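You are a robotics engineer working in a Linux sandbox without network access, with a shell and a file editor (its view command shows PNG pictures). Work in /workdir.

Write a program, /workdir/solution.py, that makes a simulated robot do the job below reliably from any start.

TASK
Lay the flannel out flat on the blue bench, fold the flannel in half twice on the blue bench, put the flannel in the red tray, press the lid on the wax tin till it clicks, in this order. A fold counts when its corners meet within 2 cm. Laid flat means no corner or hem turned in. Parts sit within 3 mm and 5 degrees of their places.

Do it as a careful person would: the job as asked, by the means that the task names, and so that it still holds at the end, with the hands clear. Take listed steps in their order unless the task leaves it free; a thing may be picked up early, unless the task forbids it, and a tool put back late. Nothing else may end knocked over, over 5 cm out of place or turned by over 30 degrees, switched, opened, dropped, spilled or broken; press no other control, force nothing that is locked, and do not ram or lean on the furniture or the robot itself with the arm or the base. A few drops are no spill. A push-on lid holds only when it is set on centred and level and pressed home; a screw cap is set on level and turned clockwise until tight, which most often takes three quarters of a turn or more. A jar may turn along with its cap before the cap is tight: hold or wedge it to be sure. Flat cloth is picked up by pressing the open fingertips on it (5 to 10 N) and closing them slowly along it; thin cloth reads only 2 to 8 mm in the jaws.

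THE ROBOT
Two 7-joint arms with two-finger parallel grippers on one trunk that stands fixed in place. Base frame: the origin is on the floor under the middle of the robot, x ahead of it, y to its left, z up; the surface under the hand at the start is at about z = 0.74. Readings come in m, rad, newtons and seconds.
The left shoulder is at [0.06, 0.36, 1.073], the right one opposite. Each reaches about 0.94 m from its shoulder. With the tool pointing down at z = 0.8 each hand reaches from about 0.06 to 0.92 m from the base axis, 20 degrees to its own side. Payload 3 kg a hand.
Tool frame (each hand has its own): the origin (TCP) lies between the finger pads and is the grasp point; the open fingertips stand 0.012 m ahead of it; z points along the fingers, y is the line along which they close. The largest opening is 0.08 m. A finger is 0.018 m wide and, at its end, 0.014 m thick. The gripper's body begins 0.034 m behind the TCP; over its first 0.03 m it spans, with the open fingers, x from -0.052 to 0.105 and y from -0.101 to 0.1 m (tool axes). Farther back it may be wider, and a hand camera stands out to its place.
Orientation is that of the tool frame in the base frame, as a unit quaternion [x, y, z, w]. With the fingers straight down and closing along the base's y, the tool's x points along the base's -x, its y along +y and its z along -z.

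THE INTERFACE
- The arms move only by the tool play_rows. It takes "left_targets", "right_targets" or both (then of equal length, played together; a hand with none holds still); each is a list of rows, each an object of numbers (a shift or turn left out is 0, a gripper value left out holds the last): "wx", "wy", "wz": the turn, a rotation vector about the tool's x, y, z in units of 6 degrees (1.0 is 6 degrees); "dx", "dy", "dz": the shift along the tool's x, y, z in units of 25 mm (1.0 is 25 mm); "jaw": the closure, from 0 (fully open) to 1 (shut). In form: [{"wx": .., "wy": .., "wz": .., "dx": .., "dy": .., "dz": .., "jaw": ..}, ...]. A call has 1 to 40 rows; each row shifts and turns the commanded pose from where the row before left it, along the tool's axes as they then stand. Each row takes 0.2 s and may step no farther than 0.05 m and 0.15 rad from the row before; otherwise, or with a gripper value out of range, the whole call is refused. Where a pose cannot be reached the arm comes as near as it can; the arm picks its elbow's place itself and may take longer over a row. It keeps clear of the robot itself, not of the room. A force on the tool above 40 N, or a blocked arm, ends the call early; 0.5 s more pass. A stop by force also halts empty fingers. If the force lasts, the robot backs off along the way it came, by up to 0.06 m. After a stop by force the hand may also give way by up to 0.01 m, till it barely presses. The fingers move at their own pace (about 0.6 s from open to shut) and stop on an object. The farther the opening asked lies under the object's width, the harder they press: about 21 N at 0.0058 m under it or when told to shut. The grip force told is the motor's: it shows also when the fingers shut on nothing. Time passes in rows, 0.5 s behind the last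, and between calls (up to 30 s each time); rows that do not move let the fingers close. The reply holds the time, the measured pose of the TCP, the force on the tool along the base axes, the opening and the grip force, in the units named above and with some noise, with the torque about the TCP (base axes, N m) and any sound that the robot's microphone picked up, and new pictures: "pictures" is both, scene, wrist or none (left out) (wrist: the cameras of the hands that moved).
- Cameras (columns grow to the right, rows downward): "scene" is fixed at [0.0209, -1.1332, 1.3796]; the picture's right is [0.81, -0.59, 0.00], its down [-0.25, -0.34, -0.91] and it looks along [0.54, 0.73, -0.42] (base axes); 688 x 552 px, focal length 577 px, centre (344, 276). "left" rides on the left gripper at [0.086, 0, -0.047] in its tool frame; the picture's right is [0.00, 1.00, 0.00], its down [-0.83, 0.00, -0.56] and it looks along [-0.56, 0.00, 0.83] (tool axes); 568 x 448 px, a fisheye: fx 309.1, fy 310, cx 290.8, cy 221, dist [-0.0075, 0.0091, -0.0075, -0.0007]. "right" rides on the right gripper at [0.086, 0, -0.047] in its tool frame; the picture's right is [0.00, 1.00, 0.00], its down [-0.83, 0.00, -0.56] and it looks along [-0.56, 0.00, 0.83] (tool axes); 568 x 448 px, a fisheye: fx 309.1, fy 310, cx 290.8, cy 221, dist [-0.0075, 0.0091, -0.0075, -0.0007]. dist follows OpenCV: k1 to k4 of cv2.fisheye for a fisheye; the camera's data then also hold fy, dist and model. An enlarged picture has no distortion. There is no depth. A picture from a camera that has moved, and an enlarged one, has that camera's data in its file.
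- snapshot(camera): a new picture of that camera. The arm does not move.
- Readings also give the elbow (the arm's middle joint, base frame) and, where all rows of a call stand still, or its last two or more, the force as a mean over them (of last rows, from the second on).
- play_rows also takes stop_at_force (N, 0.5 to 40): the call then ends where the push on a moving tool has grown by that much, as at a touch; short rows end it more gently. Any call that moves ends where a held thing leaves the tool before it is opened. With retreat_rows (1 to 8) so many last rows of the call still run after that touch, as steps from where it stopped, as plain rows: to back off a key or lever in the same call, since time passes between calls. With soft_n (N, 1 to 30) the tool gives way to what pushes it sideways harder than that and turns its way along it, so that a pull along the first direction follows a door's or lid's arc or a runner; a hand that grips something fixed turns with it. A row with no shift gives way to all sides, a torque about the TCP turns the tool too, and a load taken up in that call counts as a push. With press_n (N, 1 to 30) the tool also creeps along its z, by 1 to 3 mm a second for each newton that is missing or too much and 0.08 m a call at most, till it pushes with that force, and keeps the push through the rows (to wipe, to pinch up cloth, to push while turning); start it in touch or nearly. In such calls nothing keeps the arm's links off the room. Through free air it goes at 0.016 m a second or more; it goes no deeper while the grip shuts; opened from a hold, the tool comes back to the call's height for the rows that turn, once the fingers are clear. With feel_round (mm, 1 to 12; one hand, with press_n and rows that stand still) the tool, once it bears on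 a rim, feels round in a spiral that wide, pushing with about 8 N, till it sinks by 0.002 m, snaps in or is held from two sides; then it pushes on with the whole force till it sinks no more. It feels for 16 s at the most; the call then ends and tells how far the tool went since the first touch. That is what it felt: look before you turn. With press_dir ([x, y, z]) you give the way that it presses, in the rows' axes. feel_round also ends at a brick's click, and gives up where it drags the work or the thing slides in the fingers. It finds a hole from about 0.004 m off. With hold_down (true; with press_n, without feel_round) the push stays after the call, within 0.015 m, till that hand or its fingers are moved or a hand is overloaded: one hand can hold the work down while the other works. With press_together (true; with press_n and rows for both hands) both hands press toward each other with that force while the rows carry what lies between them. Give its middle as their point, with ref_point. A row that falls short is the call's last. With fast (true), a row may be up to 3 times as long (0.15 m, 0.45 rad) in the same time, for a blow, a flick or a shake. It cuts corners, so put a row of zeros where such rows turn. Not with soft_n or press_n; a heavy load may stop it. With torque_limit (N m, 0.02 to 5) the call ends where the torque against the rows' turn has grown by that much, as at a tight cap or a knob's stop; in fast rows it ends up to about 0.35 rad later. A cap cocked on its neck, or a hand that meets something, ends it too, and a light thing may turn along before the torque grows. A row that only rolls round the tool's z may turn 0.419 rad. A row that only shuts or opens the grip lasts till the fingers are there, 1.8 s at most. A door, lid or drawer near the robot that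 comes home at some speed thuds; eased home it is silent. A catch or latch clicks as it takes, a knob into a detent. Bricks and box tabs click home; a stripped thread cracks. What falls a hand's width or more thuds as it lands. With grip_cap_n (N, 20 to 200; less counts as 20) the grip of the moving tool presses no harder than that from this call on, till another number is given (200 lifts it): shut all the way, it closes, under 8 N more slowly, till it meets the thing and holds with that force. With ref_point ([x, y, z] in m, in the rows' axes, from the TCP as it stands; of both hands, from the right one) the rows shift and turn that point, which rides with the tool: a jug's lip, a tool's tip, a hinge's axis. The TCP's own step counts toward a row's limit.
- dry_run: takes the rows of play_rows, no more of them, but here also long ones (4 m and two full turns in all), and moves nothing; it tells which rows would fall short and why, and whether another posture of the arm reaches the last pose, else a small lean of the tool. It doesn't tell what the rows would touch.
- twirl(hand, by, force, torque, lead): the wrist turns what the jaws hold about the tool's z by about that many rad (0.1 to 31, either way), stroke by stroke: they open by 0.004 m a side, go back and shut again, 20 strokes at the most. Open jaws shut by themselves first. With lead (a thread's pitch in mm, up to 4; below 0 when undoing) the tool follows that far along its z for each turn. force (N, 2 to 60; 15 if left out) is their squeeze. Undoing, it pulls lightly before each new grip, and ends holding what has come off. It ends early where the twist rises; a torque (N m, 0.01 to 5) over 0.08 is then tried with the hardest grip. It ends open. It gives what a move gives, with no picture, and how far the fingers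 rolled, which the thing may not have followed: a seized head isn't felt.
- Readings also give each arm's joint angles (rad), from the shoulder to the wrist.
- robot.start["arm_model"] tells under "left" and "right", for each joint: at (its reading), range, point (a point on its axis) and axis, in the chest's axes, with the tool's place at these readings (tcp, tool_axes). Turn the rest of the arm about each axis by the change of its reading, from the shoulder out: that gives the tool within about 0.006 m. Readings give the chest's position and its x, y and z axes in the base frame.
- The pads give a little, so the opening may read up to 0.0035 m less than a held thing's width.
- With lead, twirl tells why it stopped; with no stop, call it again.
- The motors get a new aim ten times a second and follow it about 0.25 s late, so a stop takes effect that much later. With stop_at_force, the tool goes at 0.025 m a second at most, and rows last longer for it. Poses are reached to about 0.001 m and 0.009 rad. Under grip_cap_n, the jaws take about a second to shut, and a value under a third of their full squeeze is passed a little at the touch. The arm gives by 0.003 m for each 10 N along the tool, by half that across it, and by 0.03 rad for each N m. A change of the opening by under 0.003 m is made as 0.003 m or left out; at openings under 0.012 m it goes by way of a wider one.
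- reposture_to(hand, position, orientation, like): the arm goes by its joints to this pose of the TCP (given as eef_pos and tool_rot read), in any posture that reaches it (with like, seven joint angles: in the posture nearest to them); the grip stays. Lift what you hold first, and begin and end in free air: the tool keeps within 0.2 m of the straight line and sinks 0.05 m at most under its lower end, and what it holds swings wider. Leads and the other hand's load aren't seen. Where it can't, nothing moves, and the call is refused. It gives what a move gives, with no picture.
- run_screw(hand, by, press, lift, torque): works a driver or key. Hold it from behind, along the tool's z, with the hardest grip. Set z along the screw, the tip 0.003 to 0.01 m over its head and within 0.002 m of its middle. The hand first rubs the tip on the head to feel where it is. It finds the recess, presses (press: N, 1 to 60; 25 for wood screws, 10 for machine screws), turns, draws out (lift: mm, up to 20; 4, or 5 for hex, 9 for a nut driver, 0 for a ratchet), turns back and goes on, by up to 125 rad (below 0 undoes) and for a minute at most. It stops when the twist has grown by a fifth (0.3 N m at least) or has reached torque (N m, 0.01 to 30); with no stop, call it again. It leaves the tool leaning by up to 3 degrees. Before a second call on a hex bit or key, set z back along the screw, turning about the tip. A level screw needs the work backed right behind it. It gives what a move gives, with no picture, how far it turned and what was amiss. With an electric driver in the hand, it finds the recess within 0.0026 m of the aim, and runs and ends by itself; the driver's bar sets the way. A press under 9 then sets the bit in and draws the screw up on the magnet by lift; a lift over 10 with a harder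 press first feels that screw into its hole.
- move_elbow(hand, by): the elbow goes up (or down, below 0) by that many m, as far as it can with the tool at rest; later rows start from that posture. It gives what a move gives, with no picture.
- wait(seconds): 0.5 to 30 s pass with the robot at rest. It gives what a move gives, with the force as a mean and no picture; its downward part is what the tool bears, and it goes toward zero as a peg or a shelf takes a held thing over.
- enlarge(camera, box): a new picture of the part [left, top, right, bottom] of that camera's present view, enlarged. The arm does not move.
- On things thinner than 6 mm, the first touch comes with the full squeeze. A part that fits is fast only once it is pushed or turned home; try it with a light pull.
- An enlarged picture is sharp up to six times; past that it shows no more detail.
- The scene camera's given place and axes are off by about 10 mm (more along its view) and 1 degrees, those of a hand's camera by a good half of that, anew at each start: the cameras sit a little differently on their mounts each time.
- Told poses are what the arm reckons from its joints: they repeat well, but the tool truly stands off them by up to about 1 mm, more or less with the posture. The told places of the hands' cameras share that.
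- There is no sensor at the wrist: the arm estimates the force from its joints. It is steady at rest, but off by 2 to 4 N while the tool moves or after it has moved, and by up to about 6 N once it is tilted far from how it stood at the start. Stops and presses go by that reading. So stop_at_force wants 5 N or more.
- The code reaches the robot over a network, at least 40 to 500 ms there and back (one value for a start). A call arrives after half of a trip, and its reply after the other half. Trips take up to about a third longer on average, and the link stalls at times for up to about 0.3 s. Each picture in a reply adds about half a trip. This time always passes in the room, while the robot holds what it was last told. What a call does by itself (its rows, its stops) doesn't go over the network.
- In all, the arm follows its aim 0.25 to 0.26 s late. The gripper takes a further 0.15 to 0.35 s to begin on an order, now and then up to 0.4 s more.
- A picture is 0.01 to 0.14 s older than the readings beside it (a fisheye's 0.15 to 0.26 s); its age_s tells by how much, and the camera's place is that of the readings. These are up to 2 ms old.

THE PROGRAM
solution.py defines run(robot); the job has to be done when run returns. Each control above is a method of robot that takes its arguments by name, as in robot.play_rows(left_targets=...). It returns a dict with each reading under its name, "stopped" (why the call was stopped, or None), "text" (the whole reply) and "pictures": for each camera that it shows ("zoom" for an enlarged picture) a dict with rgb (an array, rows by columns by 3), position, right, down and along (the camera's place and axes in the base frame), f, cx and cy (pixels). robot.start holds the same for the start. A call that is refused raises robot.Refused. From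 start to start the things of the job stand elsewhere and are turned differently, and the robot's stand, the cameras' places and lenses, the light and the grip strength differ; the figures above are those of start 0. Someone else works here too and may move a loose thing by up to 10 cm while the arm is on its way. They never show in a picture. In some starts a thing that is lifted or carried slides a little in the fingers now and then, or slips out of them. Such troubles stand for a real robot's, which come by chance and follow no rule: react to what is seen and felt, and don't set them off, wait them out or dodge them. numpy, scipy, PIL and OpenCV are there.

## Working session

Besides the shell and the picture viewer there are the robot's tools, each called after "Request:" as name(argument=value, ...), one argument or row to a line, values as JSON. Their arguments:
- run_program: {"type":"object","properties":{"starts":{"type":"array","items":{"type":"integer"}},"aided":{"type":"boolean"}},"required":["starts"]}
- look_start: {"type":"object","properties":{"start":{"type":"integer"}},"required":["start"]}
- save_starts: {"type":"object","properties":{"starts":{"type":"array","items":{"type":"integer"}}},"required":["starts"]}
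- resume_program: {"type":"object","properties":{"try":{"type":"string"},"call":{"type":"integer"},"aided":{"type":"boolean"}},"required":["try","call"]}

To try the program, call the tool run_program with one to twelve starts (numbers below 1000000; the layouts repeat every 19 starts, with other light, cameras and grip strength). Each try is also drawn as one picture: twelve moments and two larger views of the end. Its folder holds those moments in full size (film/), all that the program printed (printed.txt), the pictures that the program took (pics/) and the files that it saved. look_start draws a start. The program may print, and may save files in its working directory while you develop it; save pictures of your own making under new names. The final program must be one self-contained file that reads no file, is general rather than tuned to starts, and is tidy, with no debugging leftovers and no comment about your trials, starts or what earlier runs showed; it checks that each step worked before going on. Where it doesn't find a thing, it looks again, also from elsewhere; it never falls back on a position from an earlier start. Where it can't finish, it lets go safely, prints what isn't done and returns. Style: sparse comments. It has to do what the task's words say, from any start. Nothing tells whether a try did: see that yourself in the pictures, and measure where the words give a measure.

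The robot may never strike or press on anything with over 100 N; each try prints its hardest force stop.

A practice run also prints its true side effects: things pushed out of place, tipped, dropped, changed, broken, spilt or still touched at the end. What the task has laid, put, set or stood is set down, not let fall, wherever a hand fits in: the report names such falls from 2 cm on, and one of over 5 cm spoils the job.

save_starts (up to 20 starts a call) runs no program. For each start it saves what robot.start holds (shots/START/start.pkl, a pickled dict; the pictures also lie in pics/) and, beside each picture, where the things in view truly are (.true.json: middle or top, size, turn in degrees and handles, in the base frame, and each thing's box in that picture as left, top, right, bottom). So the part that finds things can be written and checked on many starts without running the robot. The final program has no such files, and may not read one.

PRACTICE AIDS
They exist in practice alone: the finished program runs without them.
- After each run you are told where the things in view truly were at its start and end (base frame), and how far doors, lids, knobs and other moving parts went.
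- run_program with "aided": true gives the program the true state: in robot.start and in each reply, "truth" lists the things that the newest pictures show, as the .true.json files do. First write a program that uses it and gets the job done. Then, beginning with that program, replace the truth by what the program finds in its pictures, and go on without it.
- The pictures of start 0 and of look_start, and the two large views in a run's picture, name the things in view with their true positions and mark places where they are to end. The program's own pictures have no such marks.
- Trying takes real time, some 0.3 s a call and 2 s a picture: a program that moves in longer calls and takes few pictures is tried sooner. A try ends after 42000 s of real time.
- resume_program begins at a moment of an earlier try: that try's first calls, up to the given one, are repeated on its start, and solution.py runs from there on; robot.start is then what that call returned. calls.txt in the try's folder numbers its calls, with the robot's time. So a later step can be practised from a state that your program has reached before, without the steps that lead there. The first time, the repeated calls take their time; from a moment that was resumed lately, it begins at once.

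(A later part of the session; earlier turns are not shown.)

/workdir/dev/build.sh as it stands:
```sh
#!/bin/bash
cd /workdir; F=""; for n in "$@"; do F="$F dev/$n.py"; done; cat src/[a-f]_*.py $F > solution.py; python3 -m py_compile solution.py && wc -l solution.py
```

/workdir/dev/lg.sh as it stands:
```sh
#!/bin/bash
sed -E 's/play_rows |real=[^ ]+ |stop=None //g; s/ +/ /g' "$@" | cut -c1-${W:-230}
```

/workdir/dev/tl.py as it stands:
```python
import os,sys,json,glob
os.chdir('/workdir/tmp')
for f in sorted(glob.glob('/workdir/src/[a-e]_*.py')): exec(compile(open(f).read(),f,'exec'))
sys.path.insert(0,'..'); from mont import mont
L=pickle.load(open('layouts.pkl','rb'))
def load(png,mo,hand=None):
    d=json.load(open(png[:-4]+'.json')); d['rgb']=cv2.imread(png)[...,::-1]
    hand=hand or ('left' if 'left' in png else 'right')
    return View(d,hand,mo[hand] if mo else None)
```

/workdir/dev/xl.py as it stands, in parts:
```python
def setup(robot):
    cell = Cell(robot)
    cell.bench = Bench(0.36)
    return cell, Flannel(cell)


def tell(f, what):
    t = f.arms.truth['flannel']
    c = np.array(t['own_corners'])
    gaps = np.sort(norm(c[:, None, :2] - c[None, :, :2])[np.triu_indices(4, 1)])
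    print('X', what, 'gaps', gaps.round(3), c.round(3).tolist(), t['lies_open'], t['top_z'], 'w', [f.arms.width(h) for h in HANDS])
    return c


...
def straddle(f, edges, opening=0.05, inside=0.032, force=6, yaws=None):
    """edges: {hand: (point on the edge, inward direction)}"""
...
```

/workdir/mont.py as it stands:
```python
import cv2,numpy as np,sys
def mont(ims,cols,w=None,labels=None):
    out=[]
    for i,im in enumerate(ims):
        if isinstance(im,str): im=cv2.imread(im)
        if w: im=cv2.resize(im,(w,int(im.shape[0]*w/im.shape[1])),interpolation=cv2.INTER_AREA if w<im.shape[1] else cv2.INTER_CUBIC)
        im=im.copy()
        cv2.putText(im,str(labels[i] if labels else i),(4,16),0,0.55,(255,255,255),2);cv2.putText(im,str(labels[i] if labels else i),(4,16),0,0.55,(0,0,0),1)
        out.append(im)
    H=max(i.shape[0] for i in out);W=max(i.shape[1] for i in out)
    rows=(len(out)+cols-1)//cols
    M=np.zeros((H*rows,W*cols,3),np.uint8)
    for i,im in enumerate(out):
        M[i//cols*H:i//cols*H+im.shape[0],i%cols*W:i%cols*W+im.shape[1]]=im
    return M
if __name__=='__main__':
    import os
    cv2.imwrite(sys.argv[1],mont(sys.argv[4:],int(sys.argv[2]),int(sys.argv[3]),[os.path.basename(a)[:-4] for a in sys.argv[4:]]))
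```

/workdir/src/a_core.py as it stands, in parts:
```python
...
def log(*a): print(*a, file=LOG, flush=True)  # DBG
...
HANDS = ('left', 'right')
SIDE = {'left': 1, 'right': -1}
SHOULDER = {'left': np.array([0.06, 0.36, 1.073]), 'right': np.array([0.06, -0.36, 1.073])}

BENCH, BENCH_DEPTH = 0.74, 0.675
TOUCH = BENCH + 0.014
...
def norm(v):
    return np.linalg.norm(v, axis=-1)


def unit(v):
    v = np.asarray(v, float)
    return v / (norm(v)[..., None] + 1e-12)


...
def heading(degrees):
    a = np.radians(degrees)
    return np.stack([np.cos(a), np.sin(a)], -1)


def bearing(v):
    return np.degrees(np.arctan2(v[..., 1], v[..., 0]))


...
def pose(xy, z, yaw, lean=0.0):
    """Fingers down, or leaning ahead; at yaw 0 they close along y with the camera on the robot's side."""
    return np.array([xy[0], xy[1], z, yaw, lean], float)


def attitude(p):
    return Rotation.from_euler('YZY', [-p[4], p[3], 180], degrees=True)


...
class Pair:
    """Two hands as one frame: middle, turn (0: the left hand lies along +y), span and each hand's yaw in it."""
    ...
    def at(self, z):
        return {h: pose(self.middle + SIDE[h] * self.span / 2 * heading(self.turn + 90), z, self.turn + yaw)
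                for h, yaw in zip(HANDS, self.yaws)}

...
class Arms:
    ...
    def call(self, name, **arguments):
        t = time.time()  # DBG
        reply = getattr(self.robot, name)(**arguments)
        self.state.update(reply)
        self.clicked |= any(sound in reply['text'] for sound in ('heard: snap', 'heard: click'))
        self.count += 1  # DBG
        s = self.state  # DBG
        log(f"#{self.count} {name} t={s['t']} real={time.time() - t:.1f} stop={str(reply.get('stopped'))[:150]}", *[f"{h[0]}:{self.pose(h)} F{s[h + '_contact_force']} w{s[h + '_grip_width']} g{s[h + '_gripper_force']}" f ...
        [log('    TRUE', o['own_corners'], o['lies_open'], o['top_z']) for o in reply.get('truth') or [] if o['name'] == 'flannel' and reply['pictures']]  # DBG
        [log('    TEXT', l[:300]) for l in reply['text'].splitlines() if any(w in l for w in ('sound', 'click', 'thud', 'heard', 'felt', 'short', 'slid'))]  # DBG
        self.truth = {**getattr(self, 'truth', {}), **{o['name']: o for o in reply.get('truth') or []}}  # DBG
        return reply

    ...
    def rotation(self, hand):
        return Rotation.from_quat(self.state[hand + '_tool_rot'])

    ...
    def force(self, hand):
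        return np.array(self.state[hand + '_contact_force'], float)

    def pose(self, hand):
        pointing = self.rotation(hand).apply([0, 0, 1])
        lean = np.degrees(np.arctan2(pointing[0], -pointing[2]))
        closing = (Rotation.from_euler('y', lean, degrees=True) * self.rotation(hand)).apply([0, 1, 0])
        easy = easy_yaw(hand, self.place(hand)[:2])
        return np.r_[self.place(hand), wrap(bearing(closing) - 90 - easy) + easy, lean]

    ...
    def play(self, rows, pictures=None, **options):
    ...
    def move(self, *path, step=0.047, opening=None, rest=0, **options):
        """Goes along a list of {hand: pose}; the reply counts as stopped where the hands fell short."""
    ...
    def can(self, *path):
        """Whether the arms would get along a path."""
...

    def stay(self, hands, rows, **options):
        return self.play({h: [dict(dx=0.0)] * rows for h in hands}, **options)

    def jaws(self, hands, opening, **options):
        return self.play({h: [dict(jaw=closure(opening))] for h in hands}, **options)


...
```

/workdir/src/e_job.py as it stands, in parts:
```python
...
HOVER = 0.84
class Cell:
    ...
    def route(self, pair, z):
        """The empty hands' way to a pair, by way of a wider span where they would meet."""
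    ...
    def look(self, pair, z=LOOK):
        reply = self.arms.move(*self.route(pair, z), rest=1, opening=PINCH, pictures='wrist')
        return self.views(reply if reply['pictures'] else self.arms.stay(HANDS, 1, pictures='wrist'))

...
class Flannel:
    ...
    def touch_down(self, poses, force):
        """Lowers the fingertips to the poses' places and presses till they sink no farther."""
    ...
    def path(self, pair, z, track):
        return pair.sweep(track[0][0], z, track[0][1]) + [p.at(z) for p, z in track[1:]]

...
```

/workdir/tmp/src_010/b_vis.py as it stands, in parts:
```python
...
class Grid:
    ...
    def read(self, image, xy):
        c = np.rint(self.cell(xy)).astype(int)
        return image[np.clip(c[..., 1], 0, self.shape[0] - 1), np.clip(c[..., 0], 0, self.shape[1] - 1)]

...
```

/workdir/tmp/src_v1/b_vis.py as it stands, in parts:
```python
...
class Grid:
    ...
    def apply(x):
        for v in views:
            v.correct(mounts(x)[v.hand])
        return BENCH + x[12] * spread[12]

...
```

View /workdir/tmp/m.png

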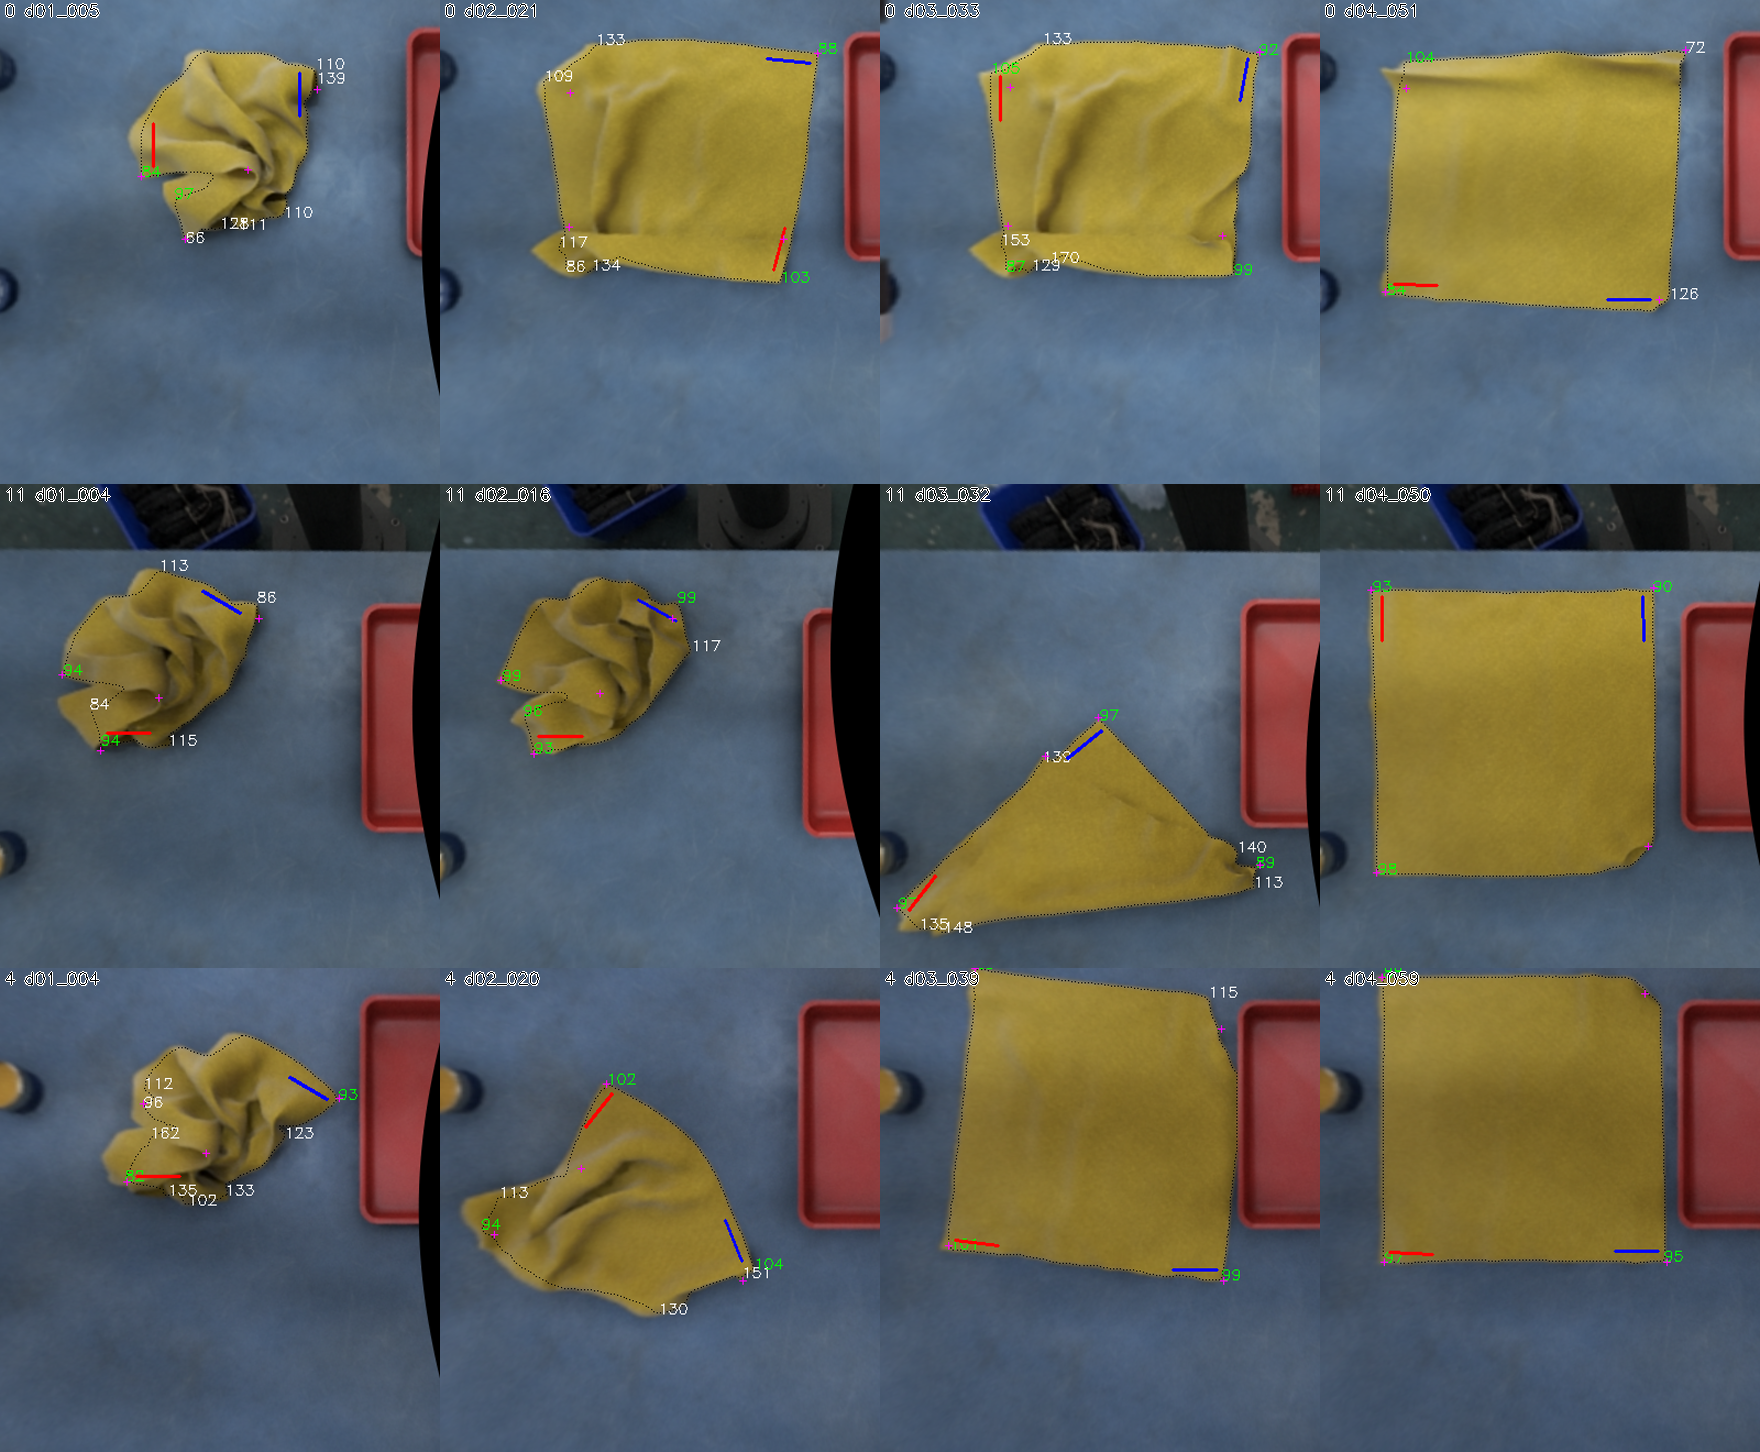

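```bash
cd /workdir; cat >> dev/xl.py <<'E'


def rub(f, hand, a, b, force, yaw, step=0.004):
    arms = f.arms
    arms.move({hand: pose(a, TOUCH + 0.06, yaw)}, {hand: pose(a, TOUCH + 0.03, yaw)}, opening=0)
    f.touch_down({hand: pose(a, TOUCH, yaw)}, force)
    shift = np.r_[np.array(b) - a, 0]
    n = int(norm(shift) / step)
    d = arms.rotation(hand).inv().apply(shift) / 0.025 / n
    arms.play({hand: [dict(dx=float(d[0]), dy=float(d[1]))] * n}, press_n=force)
    log('RUB', arms.force(hand))
    arms.move({hand: pose(b, TOUCH + 0.05, yaw)}, rest=2, pictures='wrist', opening=0.04)


def sides(f, what):
    c = np.array(f.arms.truth['flannel']['own_corners'])
    print('X', what, 'sides', norm(c - np.roll(c, 1, 0)).round(3), c.round(3).tolist())
    return c
E
cat > dev/x3.py <<'E'
def run(robot):
    cell, f = setup(robot)
    arms = f.arms
    out = heading(45)
    arms.move({'left': pose([0.68, 0.05], 0.85, -45), 'right': pose([0.55, -0.2], 0.85, 90)}, pictures='wrist')
    c = sides(f, 'start')
    ideal = lambda c: c[0, :2] + c[2, :2] - c[1, :2]
    k = ideal(c)
    rub(f, 'left', k - out * 0.028, k - out * 0.055, 8, -45)
    c = sides(f, 'inward')
    k = ideal(c)
    arms.move({'right': pose([0.55, -0.12], TOUCH + 0.02, 90)}, opening=0)
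    f.touch_down({'right': pose([0.55, -0.12], TOUCH, 90)}, 15)
    arms.stay(['right'], 2, press_n=15, hold_down=True)
    rub(f, 'left', k - out * 0.08, k + out * 0.01, 7, -45)
    c = sides(f, 'outward')
    k = ideal(c)
    rub(f, 'left', k - out * 0.02, k + out * 0.01, 12, -45)
    c = sides(f, 'outward2')
E
dev/build.sh xl x3
```

```text
1467 solution.py
```

Request:
resume_program(
  try="012_start11",
  call=49,
  aided=true,
)

```text
start 11: the program ran to its end; ended at 142 s after 22 calls; force stops 0; side effects: bf flannel is still touched; picture: runs/015_start11/film.png
truly, at the start (base frame, m): flannel middle [0.503, -0.132, 0.761], its own corners [[0.528, -0.137, 0.741], [0.59, -0.206, 0.741], [0.501, -0.251, 0.741], [0.434, -0.018, 0.741]], 30% lying open; blue bench top [0.698, -0.2, 0.74], turned -90.0 degrees; red tray top [0.55, 0.23, 0.744], turned -90.0 degrees; wax tin middle [0.71, -0.318, 0.753], turned 97.0 degrees; wax tin lid middle [0.695, -0.444, 0.746], turned -112.0 degrees; red tray middle [0.55, 0.23, 0.755], turned -90.0 degrees
truly, at the end (base frame, m): flannel middle [0.573, -0.092, 0.742], its own corners [[0.41, 0.073, 0.741], [0.409, -0.255, 0.741], [0.742, -0.248, 0.741], [0.735, 0.063, 0.751]], 93% lying open; blue bench top [0.698, -0.2, 0.74], turned -90.0 degrees; red tray top [0.55, 0.23, 0.744], turned -90.0 degrees; wax tin middle [0.71, -0.318, 0.753], turned 97.0 degrees; wax tin lid middle [0.695, -0.444, 0.746], turned -112.0 degrees; red tray middle [0.55, 0.23, 0.755], turned -90.0 degrees
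X start sides [0.306 0.334 0.334 0.323] [[0.398, 0.07, 0.741], [0.401, -0.264, 0.741], [0.735, -0.258, 0.741], [0.704, 0.064, 0.741]]
X inward sides [0.302 0.334 0.334 0.324] [[0.399, 0.07, 0.741], [0.401, -0.264, 0.741], [0.735, -0.258, 0.741], [0.701, 0.064, 0.741]]
X outward sides [0.313 0.332 0.335 0.308] [[0.429, 0.081, 0.741], [0.412, -0.251, 0.741], [0.747, -0.235, 0.741], [0.742, 0.073, 0.749]]
X outward2 sides [0.325 0.328 0.333 0.311] [[0.41, 0.073, 0.741], [0.409, -0.255, 0.741], [0.742, -0.248, 0.741], [0.735, 0.063, 0.751]]
```

```bash
cd /workdir; d=$(ls -d runs/* | tail -1); python3 mont.py tmp/m.png 4 480 $(ls $d/pics/*left.png | tail -4)
```

```text
(no output)
```

View /workdir/tmp/m.png

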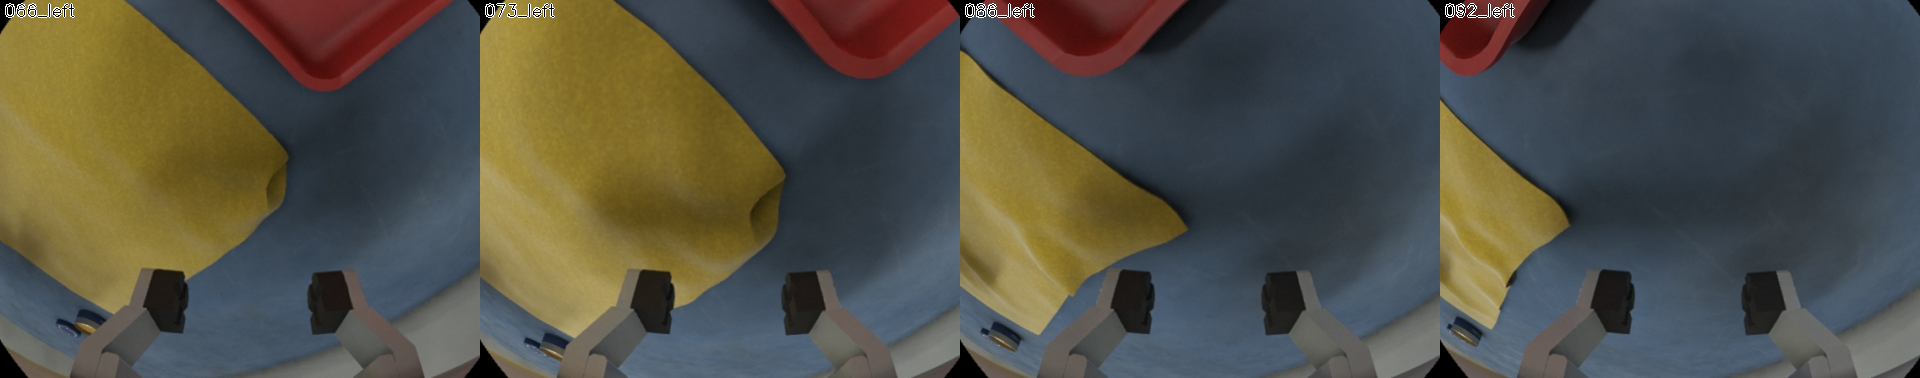

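```bash
cd /workdir; python3 - <<'E'
import cv2,sys
sys.path.insert(0,'.')
from mont import mont
a=cv2.imread('runs/015_start11/pics/086_left.png')[130:400,40:330]; b=cv2.imread('runs/015_start11/pics/092_left.png')[130:400,0:290]
cv2.imwrite('tmp/m.png',mont([a,b],2,600))
E
sed -E 's/stop=stopped[^[]*l:/STOP l:/' runs/015_start11/log.txt | W=170 dev/lg.sh | tail -16
```

```text
#11 t=122.3 l:[ 0.6919 0.037 0.8 -44.7728 -0.2555] F[-0.9, -0.8, -1.3] w0.0401 g0.2 r:[ 0.551 -0.1182 0.7535 90.1621 0.3242] F[-3.2, -1.4, 15.3] w0.0 g20.6
#12 t=123.7 l:[ 0.6762 0.019 0.7835 -45.284 -0.0175] F[-0.4, -1.0, 0.4] w0.0027 g0.0 r:[ 0.5511 -0.1181 0.7535 90.1621 0.3242] F[-3.1, -0.2, 15.6] w0.0 g20.5
#13 t=125.6 l:[ 0.677 0.0199 0.7549 -44.773 0.0187] F[0.3, -0.7, 0.5] w0.0 g6.8 r:[ 0.5511 -0.1181 0.7535 90.1621 0.3242] F[-3.3, -0.3, 15.5] w0.0 g20.6
#14 t=126.8 l:[ 0.6774 0.0194 0.7537 -44.7728 0.1246] F[-2.1, 0.6, 8.4] w0.0 g6.7 r:[ 0.551 -0.1181 0.7535 90.1621 0.3242] F[-2.7, -0.2, 15.1] w0.0 g20.1
#15 t=127.9 l:[ 0.6775 0.0192 0.7538 -44.7727 0.0623] F[-1.7, 0.8, 6.4] w0.0 g6.6 r:[ 0.551 -0.1181 0.7535 90.1621 0.3242] F[-2.8, -0.2, 15.1] w0.0 g20.8
#16 t=132.9 l:[ 0.7394 0.08 0.7543 -44.9236 -0.0692] F[-6.2, -5.0, 8.8] w0.0 g6.8 r:[ 0.5521 -0.1171 0.7535 90.1612 0.4049] F[-1.1, 2.8, 15.3] w0.0 g21.1
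RUB [-6.2 -5. 8.8]
#17 t=134.2 l:[ 0.7412 0.0869 0.7996 -44.9223 -0.1059] F[-0.9, -0.1, 0.2] w0.0401 g0.0 r:[ 0.5519 -0.1173 0.7535 90.1612 0.4049] F[-1.7, 2.5, 14.8] w0.0 g20.9 [0.38 0.38 
 TRUE [[0.429, 0.081, 0.741], [0.412, -0.251, 0.741], [0.747, -0.235, 0.741], [0.742, 0.073, 0.749]] 0.92 0.756
#18 t=135.2 l:[ 0.7509 0.0821 0.785 -44.924 0.387 ] F[0.4, 0.1, 0.6] w0.019 g0.0 r:[ 0.5519 -0.1172 0.7535 90.1612 0.4049] F[-1.1, 0.9, 16.3] w0.0 g20.4
#19 t=137.2 l:[ 0.7492 0.083 0.754 -45.0289 -0.0258] F[0.3, 0.4, 2.0] w0.0008 g0.0 r:[ 0.5519 -0.1173 0.7535 90.1612 0.4049] F[-0.9, 1.8, 14.2] w0.0 g20.9
#20 t=138.9 l:[ 0.75 0.0825 0.7536 -45.1792 -0.0703] F[-3.6, 0.0, 13.5] w0.0 g32.8 r:[ 0.5519 -0.1173 0.7535 90.1612 0.4049] F[-0.7, 2.0, 14.3] w0.0 g20.4
#21 t=140.8 l:[ 0.7696 0.1008 0.7539 -45.287 -0.2647] F[-5.3, -4.5, 12.2] w0.0 g32.3 r:[ 0.552 -0.1173 0.7535 90.1612 0.4049] F[-0.4, 2.1, 14.3] w0.0 g20.3
RUB [-5.3 -4.5 12.2]
#22 t=142.2 l:[ 0.7719 0.1073 0.7974 -45.0295 0.0696] F[0.7, -0.6, -0.6] w0.0401 g0.0 r:[ 0.5519 -0.1173 0.7535 90.1612 0.4049] F[-4.1, 0.1, 17.5] w0.0 g20.7 [0.39 0.37 1
 TRUE [[0.41, 0.073, 0.741], [0.409, -0.255, 0.741], [0.742, -0.248, 0.741], [0.735, 0.063, 0.751]] 0.93 0.754
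```

View /workdir/tmp/m.png

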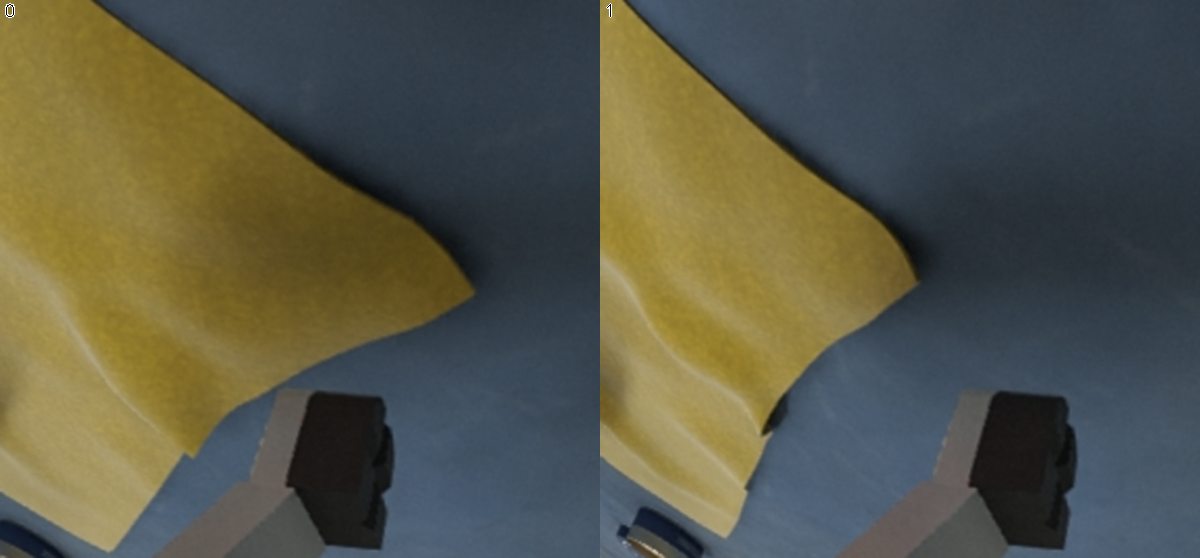

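```bash
cd /workdir; python3 - <<'E'
import pickle,numpy as np,re,glob
np.set_printoptions(precision=3,suppress=True,linewidth=200)
s=pickle.load(open('shots/0/start.pkl','rb'))
print([k for k in s])
m=s['arm_model']
for h in ('left','right'):
    print(h,{k:v for k,v in m[h].items() if k!='joints'})
    for j in m[h].get('joints',[]): print('  ',j)
E
awk 'NR>=1' runs/012_start7/log.txt | grep -E "^#(7[0-9]) " | sed -E 's/stop=stopped[^[]*l:/STOP l:/; s/F\[[^]]*\] //g' | W=220 dev/lg.sh
```

```text
['stopped', 'text', 't', 'left_eef_pos', 'left_tool_rot', 'left_contact_force', 'left_ft_torque', 'left_grip_width', 'left_gripper_force', 'left_joint angles', 'left_elbow', 'right_eef_pos', 'right_tool_rot', 'right_contact_force', 'right_ft_torque', 'right_grip_width', 'right_gripper_force', 'right_joint angles', 'right_elbow', 'chest position', 'chest axes', 'pictures', 'arm_model']
left {'at': [0.35378, 0.08151, 0.0857, 1.92335, -0.00768, 1.13691, 0.44296], 'range': [[-2.86234, 2.86234], [-1.72788, 1.72788], [-2.86234, 2.86234], [0.10472, 3.03687], [-2.86234, 2.86234], [-0.57596, 3.12414], [-3.64774, 2.07694]], 'point': [[0.06, 0.36, 0.0], [0.06, 0.36, 0.0], [0.0841, 0.3511, 0.315], [0.1585, 0.3161, 0.3083], [0.5051, 0.1527, 0.2218], [0.5051, 0.1527, 0.2218], [0.5846, 0.115, 0.1148]], 'axis': [[0.0, 0.0, -1.0], [0.3464, 0.9381, 0.0], [-0.0764, 0.0282, -0.9967], [0.4251, 0.9051, -0.007], [-0.8201, 0.3884, 0.4202], [0.4281, 0.9038, 0.0], [-0.0002, 0.0001, 1.0]], 'slides': [False, False, False, False, False, False, False], 'tcp': [0.5846, 0.115, 0.0148], 'tool_axes': [[-1.0, -0.0006, -0.0002], [-0.0006, 1.0, -0.0001], [0.0002, -0.0001, -1.0]]}
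right {'at': [0.10856, -0.16109, 0.09512, 2.20418, 0.0171, 1.09781, 0.19565], 'range': [[-2.86234, 2.86234], [-1.72788, 1.72788], [-2.86234, 2.86234], [0.10472, 3.03687], [-2.86234, 2.86234], [-0.57596, 3.12414], [-3.64774, 2.07694]], 'point': [[0.06, -0.36, 0.0], [0.06, -0.36, 0.0], [0.0096, -0.3655, 0.3119], [0.0894, -0.3489, 0.3251], [0.4613, -0.2741, 0.2236], [0.4613, -0.2741, 0.2236], [0.5477, -0.2571, 0.1166]], 'axis': [[0.0, 0.0, 1.0], [-0.1084, 0.9941, 0.0], [-0.1594, -0.0174, 0.9871], [-0.2011, 0.9795, -0.0152], [0.8734, 0.1722, -0.4555], [-0.1935, 0.9811, -0.0001], [0.0002, 0.0, -1.0]], 'slides': [False, False, False, False, False, False, False], 'tcp': [0.5477, -0.2571, 0.0166], 'tool_axes': [[-1.0, 0.001, -0.0002], [0.001, 1.0, 0.0], [0.0002, 0.0, -1.0]]}
#70 t=144.4 l:[ 0.6169 0.0283 0.7641 -119.8994 -0.0991] w0.0043 g22.2 r:[ 0.6169 -0.2713 0.7647 120.2544 0.1417] w0.003 g19.4
#71 t=146.7 l:[ 0.6168 0.0299 0.7614 -119.8994 -0.0991] w0.0443 g0.1 r:[ 0.6168 -0.2708 0.7649 119.8993 -0.0574] w0.0449 g0.0
#72 t=149.3 l:[ 0.5136 0.0299 1.0797 -90.1621 0.0812] w0.0443 g0.0 r:[ 0.5128 -0.2702 1.0769 90.0812 0.0812] w0.0449 g0.0 [0.1 0.26 1.38] [ 0.06 -0.36 1.4 ]
#73 dry 15 every row is in reach
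#74 t=153.6 l:[ 0.5869 0.005 0.8392 -60.0015 0. ] w0.0443 g0.0 r:[ 0.5985 -0.246 0.8385 -0.3438 0.0003] w0.0449 g0.1 [0.17 0.11 1.25] [ 0.25 -0.32 1.33]
#75 t=155.0 l:[ 0.5862 0.004 0.7665 -60.0015 0. ] w0.0443 g0.1 r:[ 0.5982 -0.2452 0.7667 0.3438 -0.0003] w0.0449 g0.1
#76 t=156.3 l:[ 0.5861 0.0043 0.7563 -60.1006 0.0991] w0.0443 g0.1 r:[ 0.5991 -0.2456 0.756 -0.1151 0.2294] w0.0449 g0.1
#77 t=157.6 l:[ 0.5862 0.0043 0.756 -60.2572 0.2557] w0.0443 g0.1 r:[ 0.5992 -0.2456 0.7555 -0.1156 0.3441] w0.0449 g0.1
#78 t=159.0 STOP l:[ 0.5884 -0.0065 0.7565 -60.0013 0.355 ] w0.0443 g0.1 r:[ 0.5989 -0.2349 0.7561 -0.3452 0.4594] w0.0449 g0.1
#79 t=164.7 l:[ 0.5885 -0.0065 0.7569 -60.0999 0.5531] w0.0047 g14.5 r:[ 0.5991 -0.2343 0.7559 -0.3456 0.4597] w0.0072 g2.4
```

```bash
cd /workdir; grep -B8 "^STAGE 0" runs/012_start10/log.txt | grep -E "TRUE|SHAPE 0|^#67" | cut -c1-200; python3 - <<'E'
import re
s=open('/workdir/src/a_core.py').read()
s=s.replace('''    def stay(self, hands, rows, **options):''','''    def chain(self, hand, angles):
        """The elbow, the TCP and the tool's axes at these joint angles."""
        model = self.state['arm_model'][hand]
        turn, shift = np.eye(3), np.array(self.state['chest position'], float)
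        places = []
        for point, axis, angle in zip(np.array(model['point']), unit(model['axis']), angles - np.array(model['at'])):
            places.append(shift + turn @ point)
            turn = turn @ Rotation.from_rotvec(axis * angle).as_matrix()
            shift = places[-1] - turn @ point
        return places[3], shift + turn @ model['tcp'], turn @ np.transpose(model['tool_axes'])

    def elbows_out(self):
        """Swings the elbows outward, which keeps the forearms apart; the hands stay where they are."""
        for hand in HANDS:
            place, rotation = self.place(hand), self.rotation(hand)
            outward = SIDE[hand] * heading(bearing(place - SHOULDER[hand]) + 90)

            def misfit(angles):
                elbow, tcp, axes = self.chain(hand, angles)
                return np.r_[tcp - place, 0.2 * (axes - rotation.as_matrix()).ravel(), (elbow - SHOULDER[hand])[:2] @ outward - ELBOW_OUT]

            now = np.array(self.state[hand + '_joint angles'], float)
            like = least_squares(misfit, np.r_[-0.8, 0.4, 0.8, 2.2, -0.3, 1.1, now[6]]).x
            log('ELBOW', hand, now, like, misfit(now)[-1], norm(misfit(like)))  # DBG
            if abs(misfit(now)[-1]) > 0.04 or abs(now - like).max() > 0.5:
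                self.call('reposture_to', hand=hand, position=place.tolist(), orientation=rotation.as_quat().tolist(), like=like.tolist())

    def stay(self, hands, rows, **options):''')
s=s.replace("BENCH, BENCH_DEPTH =","ELBOW_OUT = 0.12\n\nBENCH, BENCH_DEPTH =").replace("}\n\nELBOW_OUT","}\nELBOW_OUT")
open('/workdir/src/a_core.py','w').write(s)
E
cat > tmp/t.py <<'E'
exec(open('/workdir/dev/tl.py').read())
s=pickle.load(open('/workdir/shots/0/start.pkl','rb'))
class R: start=s
a=Arms(R)
a.call=lambda n,**k: print(n,np.array(k['like']),a.chain(k['hand'],np.array(k['like']))[0])
for h in HANDS: print(a.chain(h,np.array(s[h+'_joint angles'])), s[h+'_elbow'])
for pr,z in ((Pair([.55,-.11],0,.3,[-90,90]),1.08),(Pair([.4,-.3],0,.3,[-90,90]),1.08),(Pair([.62,.25],0,.3,[-90,90]),1.08),(Pair([.55,-.11],0,.3,[-90,90]),.84)):
    for h,p in pr.at(z).items():
        a.state[h+'_eef_pos']=p[:3]; a.state[h+'_tool_rot']=attitude(p).as_quat()
    t=time.time(); a.elbows_out(); print(time.time()-t)
E
python3 tmp/t.py; tail -8 tmp/log.txt
```

```text
#67 play_rows t=145.5 real=18.0 stop=None l:[  0.5736   0.0481   1.0771 -90.1623   0.0814] F[0.5, 1.3, -0.7] w0.0452 g0.0 r:[ 0.5747 -0.2537  1.0785 90.     -0.3242] F[-0.2, 1.4, -0.7] w0.0452 g0.0 [0
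    TRUE [[0.403, 0.05, 0.75], [0.411, -0.277, 0.752], [0.74, -0.268, 0.741], [0.733, 0.061, 0.741]] 0.98 0.752
SHAPE 0 off [-0.0015 -0.0046  0.0008  0.0012] stray 0.0048 blunt 0.0063 skew 0.0019 area 0.998 [[0.398, 0.051], [0.407, -0.277], [0.732, -0.271], [0.729, 0.06]]
(array([0.1587, 0.3161, 1.3813]), array([0.5848, 0.1146, 1.0879]), array([[-1.    , -0.0004,  0.0006],
       [-0.0004,  1.    , -0.001 ],
       [-0.0006, -0.001 , -1.    ]])) [0.1589, 0.3159, 1.3809]
(array([ 0.0896, -0.3489,  1.3982]), array([ 0.548 , -0.2578,  1.0897]), array([[-1.    ,  0.002 ,  0.0001],
       [ 0.002 ,  1.    ,  0.0001],
       [-0.0001,  0.0001, -1.    ]])) [0.0891, -0.349, 1.3979]
reposture_to [-0.6751  0.4674  1.4265  1.8899 -0.4943  1.2223 -0.6545] [0.2305 0.392  1.3499]
reposture_to [-1.6504  0.4299  1.9633  2.1971 -0.4344  1.1555 -1.038 ] [ 0.128  -0.4686  1.3735]
0.01842975616455078
reposture_to [-0.1125  0.5183  1.2994  1.7752 -0.5251  1.2595 -0.2469] [0.2436 0.3009 1.3367]
reposture_to [-2.816   0.7238  2.6205  2.6273 -0.3627  1.1922 -1.512 ] [-0.0742 -0.4486  1.3573]
0.02258586883544922
reposture_to [-1.4817  0.4385  1.562   1.982  -0.4736  1.1969 -1.3064] [0.1543 0.487  1.3589]
reposture_to [-0.017   1.0433  1.3852  1.1416 -1.0179  1.6354 -0.4783] [ 0.3422 -0.2835  1.219 ]
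0.019052505493164062
reposture_to [-0.1784  0.6345  0.7669  2.0503 -0.6714  0.7224 -0.5517] [0.3017 0.3455 1.2924]
reposture_to [-0.7647  0.4781  0.9026  2.3557 -0.7023  0.5934 -0.8794] [ 0.2426 -0.4452  1.3302]
0.013369560241699219
ELBOW left [ 0.354  0.082  0.086  1.923 -0.007  1.136  0.443] [-0.6751  0.4674  1.4265  1.8899 -0.4943  1.2223 -0.6545] -0.10277335727139886 5.79827502000266e-08
ELBOW right [ 0.108 -0.161  0.094  2.204  0.017  1.098  0.195] [-1.6504  0.4299  1.9633  2.1971 -0.4344  1.1555 -1.038 ] -0.12496241702211774 1.470961050967711e-07
ELBOW left [ 0.354  0.082  0.086  1.923 -0.007  1.136  0.443] [-0.1125  0.5183  1.2994  1.7752 -0.5251  1.2595 -0.2469] -0.06220809958882983 5.8385868259832785e-08
ELBOW right [ 0.108 -0.161  0.094  2.204  0.017  1.098  0.195] [-2.816   0.7238  2.6205  2.6273 -0.3627  1.1922 -1.512 ] -0.1382892504150524 1.4753809999759413e-07
ELBOW left [ 0.354  0.082  0.086  1.923 -0.007  1.136  0.443] [-1.4817  0.4385  1.562   1.982  -0.4736  1.1969 -1.3064] -0.1708184818418918 5.798275008882797e-08
ELBOW right [ 0.108 -0.161  0.094  2.204  0.017  1.098  0.195] [-0.017   1.0433  1.3852  1.1416 -1.0179  1.6354 -0.4783] -0.10981527540001064 1.4707817216699263e-07
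ELBOW left [ 0.354  0.082  0.086  1.923 -0.007  1.136  0.443] [-0.1784  0.6345  0.7669  2.0503 -0.6714  0.7224 -0.5517] -0.10277335727139886 5.804044741487165e-08
ELBOW right [ 0.108 -0.161  0.094  2.204  0.017  1.098  0.195] [-0.7647  0.4781  0.9026  2.3557 -0.7023  0.5934 -0.8794] -0.12496241702211774 1.4707817233823077e-07
```

```bash
cd /workdir; python3 - <<'E'
import re
s=open('/workdir/src/a_core.py').read()
a=s.index('    def chain('); b=s.index('    def stay(')
s=s[:a]+'''    def elbows_out(self):
        """Turns the shoulders outward, which keeps the forearms apart; the hands stay where they are."""
        for hand in HANDS:
            angles = np.array(self.state[hand + '_joint angles'], float)
            turn = -SIDE[hand] * np.radians(bearing(self.place(hand) - SHOULDER[hand])) - 0.8 - angles[0]
            if abs(turn) > 0.3:
                self.call('reposture_to', hand=hand, position=self.place(hand).tolist(), orientation=self.rotation(hand).as_quat().tolist(),
                          like=(angles + [turn, 0, -turn, 0, 0, 0, 0]).tolist())

'''+s[b:]
s=s.replace("ELBOW_OUT = 0.12\n","")
s=s.replace("*[np.round(s[h + '_elbow'], 2) for h in HANDS if reply['pictures']])","*[np.round(s[h + '_joint angles'], 1) for h in HANDS if reply['pictures'] or name == 'reposture_to'])")
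open('/workdir/src/a_core.py','w').write(s)
E
cat >> dev/xl.py <<'E'


def turn_over(f, hands, d, length, last=0.006, step=0.03):
    """Carries what the hands hold over an arc along d."""
    arms = f.arms
    start = {h: arms.pose(h) for h in hands}
    prof = [(0.01, 0.025), (0.15, 0.075), (0.35, 0.115), (0.5, 0.125), (0.7, 0.09), (0.92, 0.035), (1, last)]
    arms.move(*({h: pose(p[:2] + d * u * length, TOUCH + z, p[3]) for h, p in start.items()} for u, z in prof[:4]), step=step, pictures='both')
    tell(f, 'top')
    arms.move(*({h: pose(p[:2] + d * u * length, TOUCH + z, p[3]) for h, p in start.items()} for u, z in prof[4:]), step=step, pictures='both')
    tell(f, 'landed')
    arms.jaws(hands, 0.05)
    arms.move({h: np.r_[arms.place(h)[:2], TOUCH + 0.15, arms.pose(h)[3], 0] for h in hands}, pictures='both')
    return tell(f, 'released')
E
cat > dev/x4.py <<'E'
def run(robot):
    cell, f = setup(robot)
    arms = f.arms
    arms.elbows_out()
    for turn, span in ((0, 0.125), (-30, 0.14), (30, 0.14), (-60, 0.17), (60, 0.17), (-90, 0.2), (90, 0.2)):
        pair = Pair([0.52, -0.1], turn, span, [-90, 90])
        arms.can(*cell.route(pair, HOVER), pair.at(TOUCH))
    A, B, C, D = np.array([[0.398, 0.051], [0.407, -0.277], [0.732, -0.271], [0.729, 0.06]])
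    d = unit(A + B - C - D)
    e = unit(D - C)
    inside = 0.022
    straddle(f, {'left': (D - e * 0.035, d), 'right': (C + e * 0.035, d)}, 0.04, inside, yaws={'left': bearing(-d) - 90, 'right': bearing(-d) + 90})
    turn_over(f, HANDS, d, norm(A + B - C - D) / 2 - 2 * inside)
    cell.look(Pair([0.5, -0.11], 0, 0.3, [-90, 90]))
    tell(f, 'fold1')
    M, N = (3 * A + D) / 4, (3 * B + C) / 4
    d = unit(M - N)
    arms.move({'left': pose([0.45, 0.3], 1.0, -90), 'right': pose([0.5, -0.26], 1.0, 0)})
    inside = 0.028
    straddle(f, {'right': (N, d)}, 0.046, inside, yaws={'right': bearing(d) - 90})
    turn_over(f, ['right'], d, norm(M - N) - 2 * inside)
    cell.look(Pair([0.5, -0.05], 0, 0.3, [-90, 90]))
    tell(f, 'fold2')
E
dev/build.sh xl x4
```

```text
1494 solution.py
```

Request:
resume_program(
  try="012_start10",
  call=67,
  aided=true,
)

```text
start 10: the program ran to its end; ended at 204 s after 33 calls; force stops 0; side effects: none; picture: runs/016_start10/film.png
truly, at the start (base frame, m): flannel middle [0.509, -0.075, 0.758], its own corners [[0.52, -0.079, 0.741], [0.603, -0.141, 0.741], [0.531, -0.194, 0.741], [0.388, 0.031, 0.741]], 32% lying open; blue bench top [0.698, -0.2, 0.74], turned -90.0 degrees; red tray top [0.55, 0.23, 0.744], turned -90.0 degrees; wax tin middle [0.478, -0.474, 0.753], turned 95.0 degrees; wax tin lid middle [0.632, -0.371, 0.746], turned -74.0 degrees; red tray middle [0.55, 0.23, 0.755], turned -90.0 degrees
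truly, at the end (base frame, m): flannel middle [0.474, -0.029, 0.747], its own corners [[0.404, 0.058, 0.747], [0.478, -0.029, 0.752], [0.463, 0.032, 0.745], [0.375, 0.04, 0.752]], 28% lying open; blue bench top [0.698, -0.2, 0.74], turned -90.0 degrees; red tray top [0.55, 0.23, 0.744], turned -90.0 degrees; wax tin middle [0.478, -0.474, 0.753], turned 95.0 degrees; wax tin lid middle [0.632, -0.371, 0.746], turned -74.0 degrees; red tray middle [0.55, 0.23, 0.755], turned -90.0 degrees
X shut gaps [0.286 0.294 0.311 0.329 0.428 0.435] [[0.424, 0.059, 0.75], [0.421, -0.27, 0.752], [0.715, -0.265, 0.752], [0.71, 0.046, 0.741]] 0.89 0.761 w [0.0024, 0.0024]
X top gaps [0.145 0.153 0.313 0.329 0.347 0.361] [[0.424, 0.059, 0.75], [0.421, -0.27, 0.752], [0.574, -0.269, 0.874], [0.568, 0.044, 0.863]] 0.53 0.878 w [0.0024, 0.0024]
X landed gaps [0.013 0.029 0.311 0.311 0.322 0.322] [[0.399, 0.05, 0.745], [0.417, -0.271, 0.751], [0.43, -0.271, 0.759], [0.426, 0.04, 0.748]] 0.45 0.762 w [0.0024, 0.0024]
X released gaps [0.013 0.03  0.311 0.317 0.327 0.334] [[0.402, 0.055, 0.747], [0.416, -0.272, 0.741], [0.405, -0.279, 0.76], [0.378, 0.037, 0.751]] 0.51 0.76 w [0.05, 0.0504]
X fold1 gaps [0.013 0.03  0.311 0.317 0.327 0.334] [[0.402, 0.055, 0.747], [0.416, -0.272, 0.741], [0.405, -0.279, 0.76], [0.378, 0.037, 0.751]] 0.51 0.76 w [0.0448, 0.0452]
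X shut gaps [0.02  0.032 0.314 0.322 0.329 0.339] [[0.404, 0.055, 0.747], [0.432, -0.273, 0.757], [0.415, -0.284, 0.757], [0.378, 0.036, 0.751]] 0.5 0.763 w [0.0448, 0.002]
X top gaps [0.032 0.087 0.149 0.153 0.216 0.222] [[0.404, 0.055, 0.747], [0.487, -0.151, 0.849], [0.494, -0.064, 0.827], [0.378, 0.036, 0.751]] 0.33 0.881 w [0.0448, 0.002]
X landed gaps [0.033 0.047 0.066 0.088 0.103 0.115] [[0.404, 0.055, 0.747], [0.478, -0.017, 0.754], [0.464, 0.028, 0.744], [0.376, 0.037, 0.751]] 0.27 0.772 w [0.0448, 0.002]
X released gaps [0.034 0.063 0.064 0.088 0.114 0.124] [[0.404, 0.058, 0.747], [0.478, -0.029, 0.752], [0.463, 0.032, 0.745], [0.375, 0.04, 0.752]] 0.28 0.773 w [0.0448, 0.0504]
X fold2 gaps [0.034 0.063 0.064 0.088 0.114 0.124] [[0.404, 0.058, 0.747], [0.478, -0.029, 0.752], [0.463, 0.032, 0.745], [0.375, 0.04, 0.752]] 0.28 0.773 w [0.0448, 0.0452]
```

```bash
cd /workdir; d=$(ls -d runs/* | tail -1); grep -E "dry|repost" $d/log.txt | cut -c1-300; ls $d/pics/*.png | tail -34 | xargs -n1 basename | tr '\n' ' '
```

```text
#1 reposture_to t=147.6 real=3.2 stop=None l:[  0.5734   0.0479   1.077  -90.0009   0.2431] F[-0.9, 0.5, -1.0] w0.0452 g0.0 r:[ 0.5752 -0.2529  1.0785 89.8379 -0.3242] F[0.0, 1.3, 0.4] w0.0452 g0.1 [-0.2  0.2  0.8  1.9 -0.2  1.1 -0.9] [-0.2 -0.1  0.4  2.1  0.   1.1 -1.4]
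#2 reposture_to t=149.1 real=2.8 stop=None l:[  0.5733   0.0478   1.077  -90.0005   0.1621] F[-0.6, -0.5, -0.2] w0.0452 g0.0 r:[ 0.575  -0.2528  1.079  89.8379 -0.3242] F[-0.5, 2.3, -0.1] w0.0452 g0.1 [-0.2  0.2  0.8  1.9 -0.2  1.1 -0.9] [-0.5 -0.1  0.6  2.1  0.1  1.1 -1.4]
#3 dry 8 every row is in reach
#4 dry 8 every row is in reach
#5 dry 8 every row is in reach
#6 dry 9 every row is in reach
#7 dry 9 left hand would fall short: row 8 (row 8: the arm would meet the other arm; short by 0.011 m and 0.052 rad; another posture of the arm reaches the last pose)
#8 dry 13 every row is in reach
#9 dry 13 left hand would fall short: row 11, 12 (row 11: the arm would meet the other arm; short by 0.012 m and 0.07 rad; another posture of the arm reaches the last pose)
089_left.png 089_right.png 108_left.png 108_right.png 109_left.png 109_right.png 109_scene.png 110_left.png 110_right.png 110_scene.png 112_left.png 112_right.png 112_scene.png 113_left.png 113_right.png 121_right.png 122_right.png 122_scene.png 123_right.png 123_scene.png 125_right.png 125_scene.png 126_left.png 126_right.png 
```

```bash
cd /workdir/runs/016_start10/pics; python3 ../../../mont.py /workdir/tmp/m.png 4 470 089_left.png 108_left.png 108_right.png 109_scene.png 110_left.png 110_right.png 112_left.png 113_right.png 121_right.png 122_scene.png 123_right.png 126_right.png
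```

```text
(no output)
```

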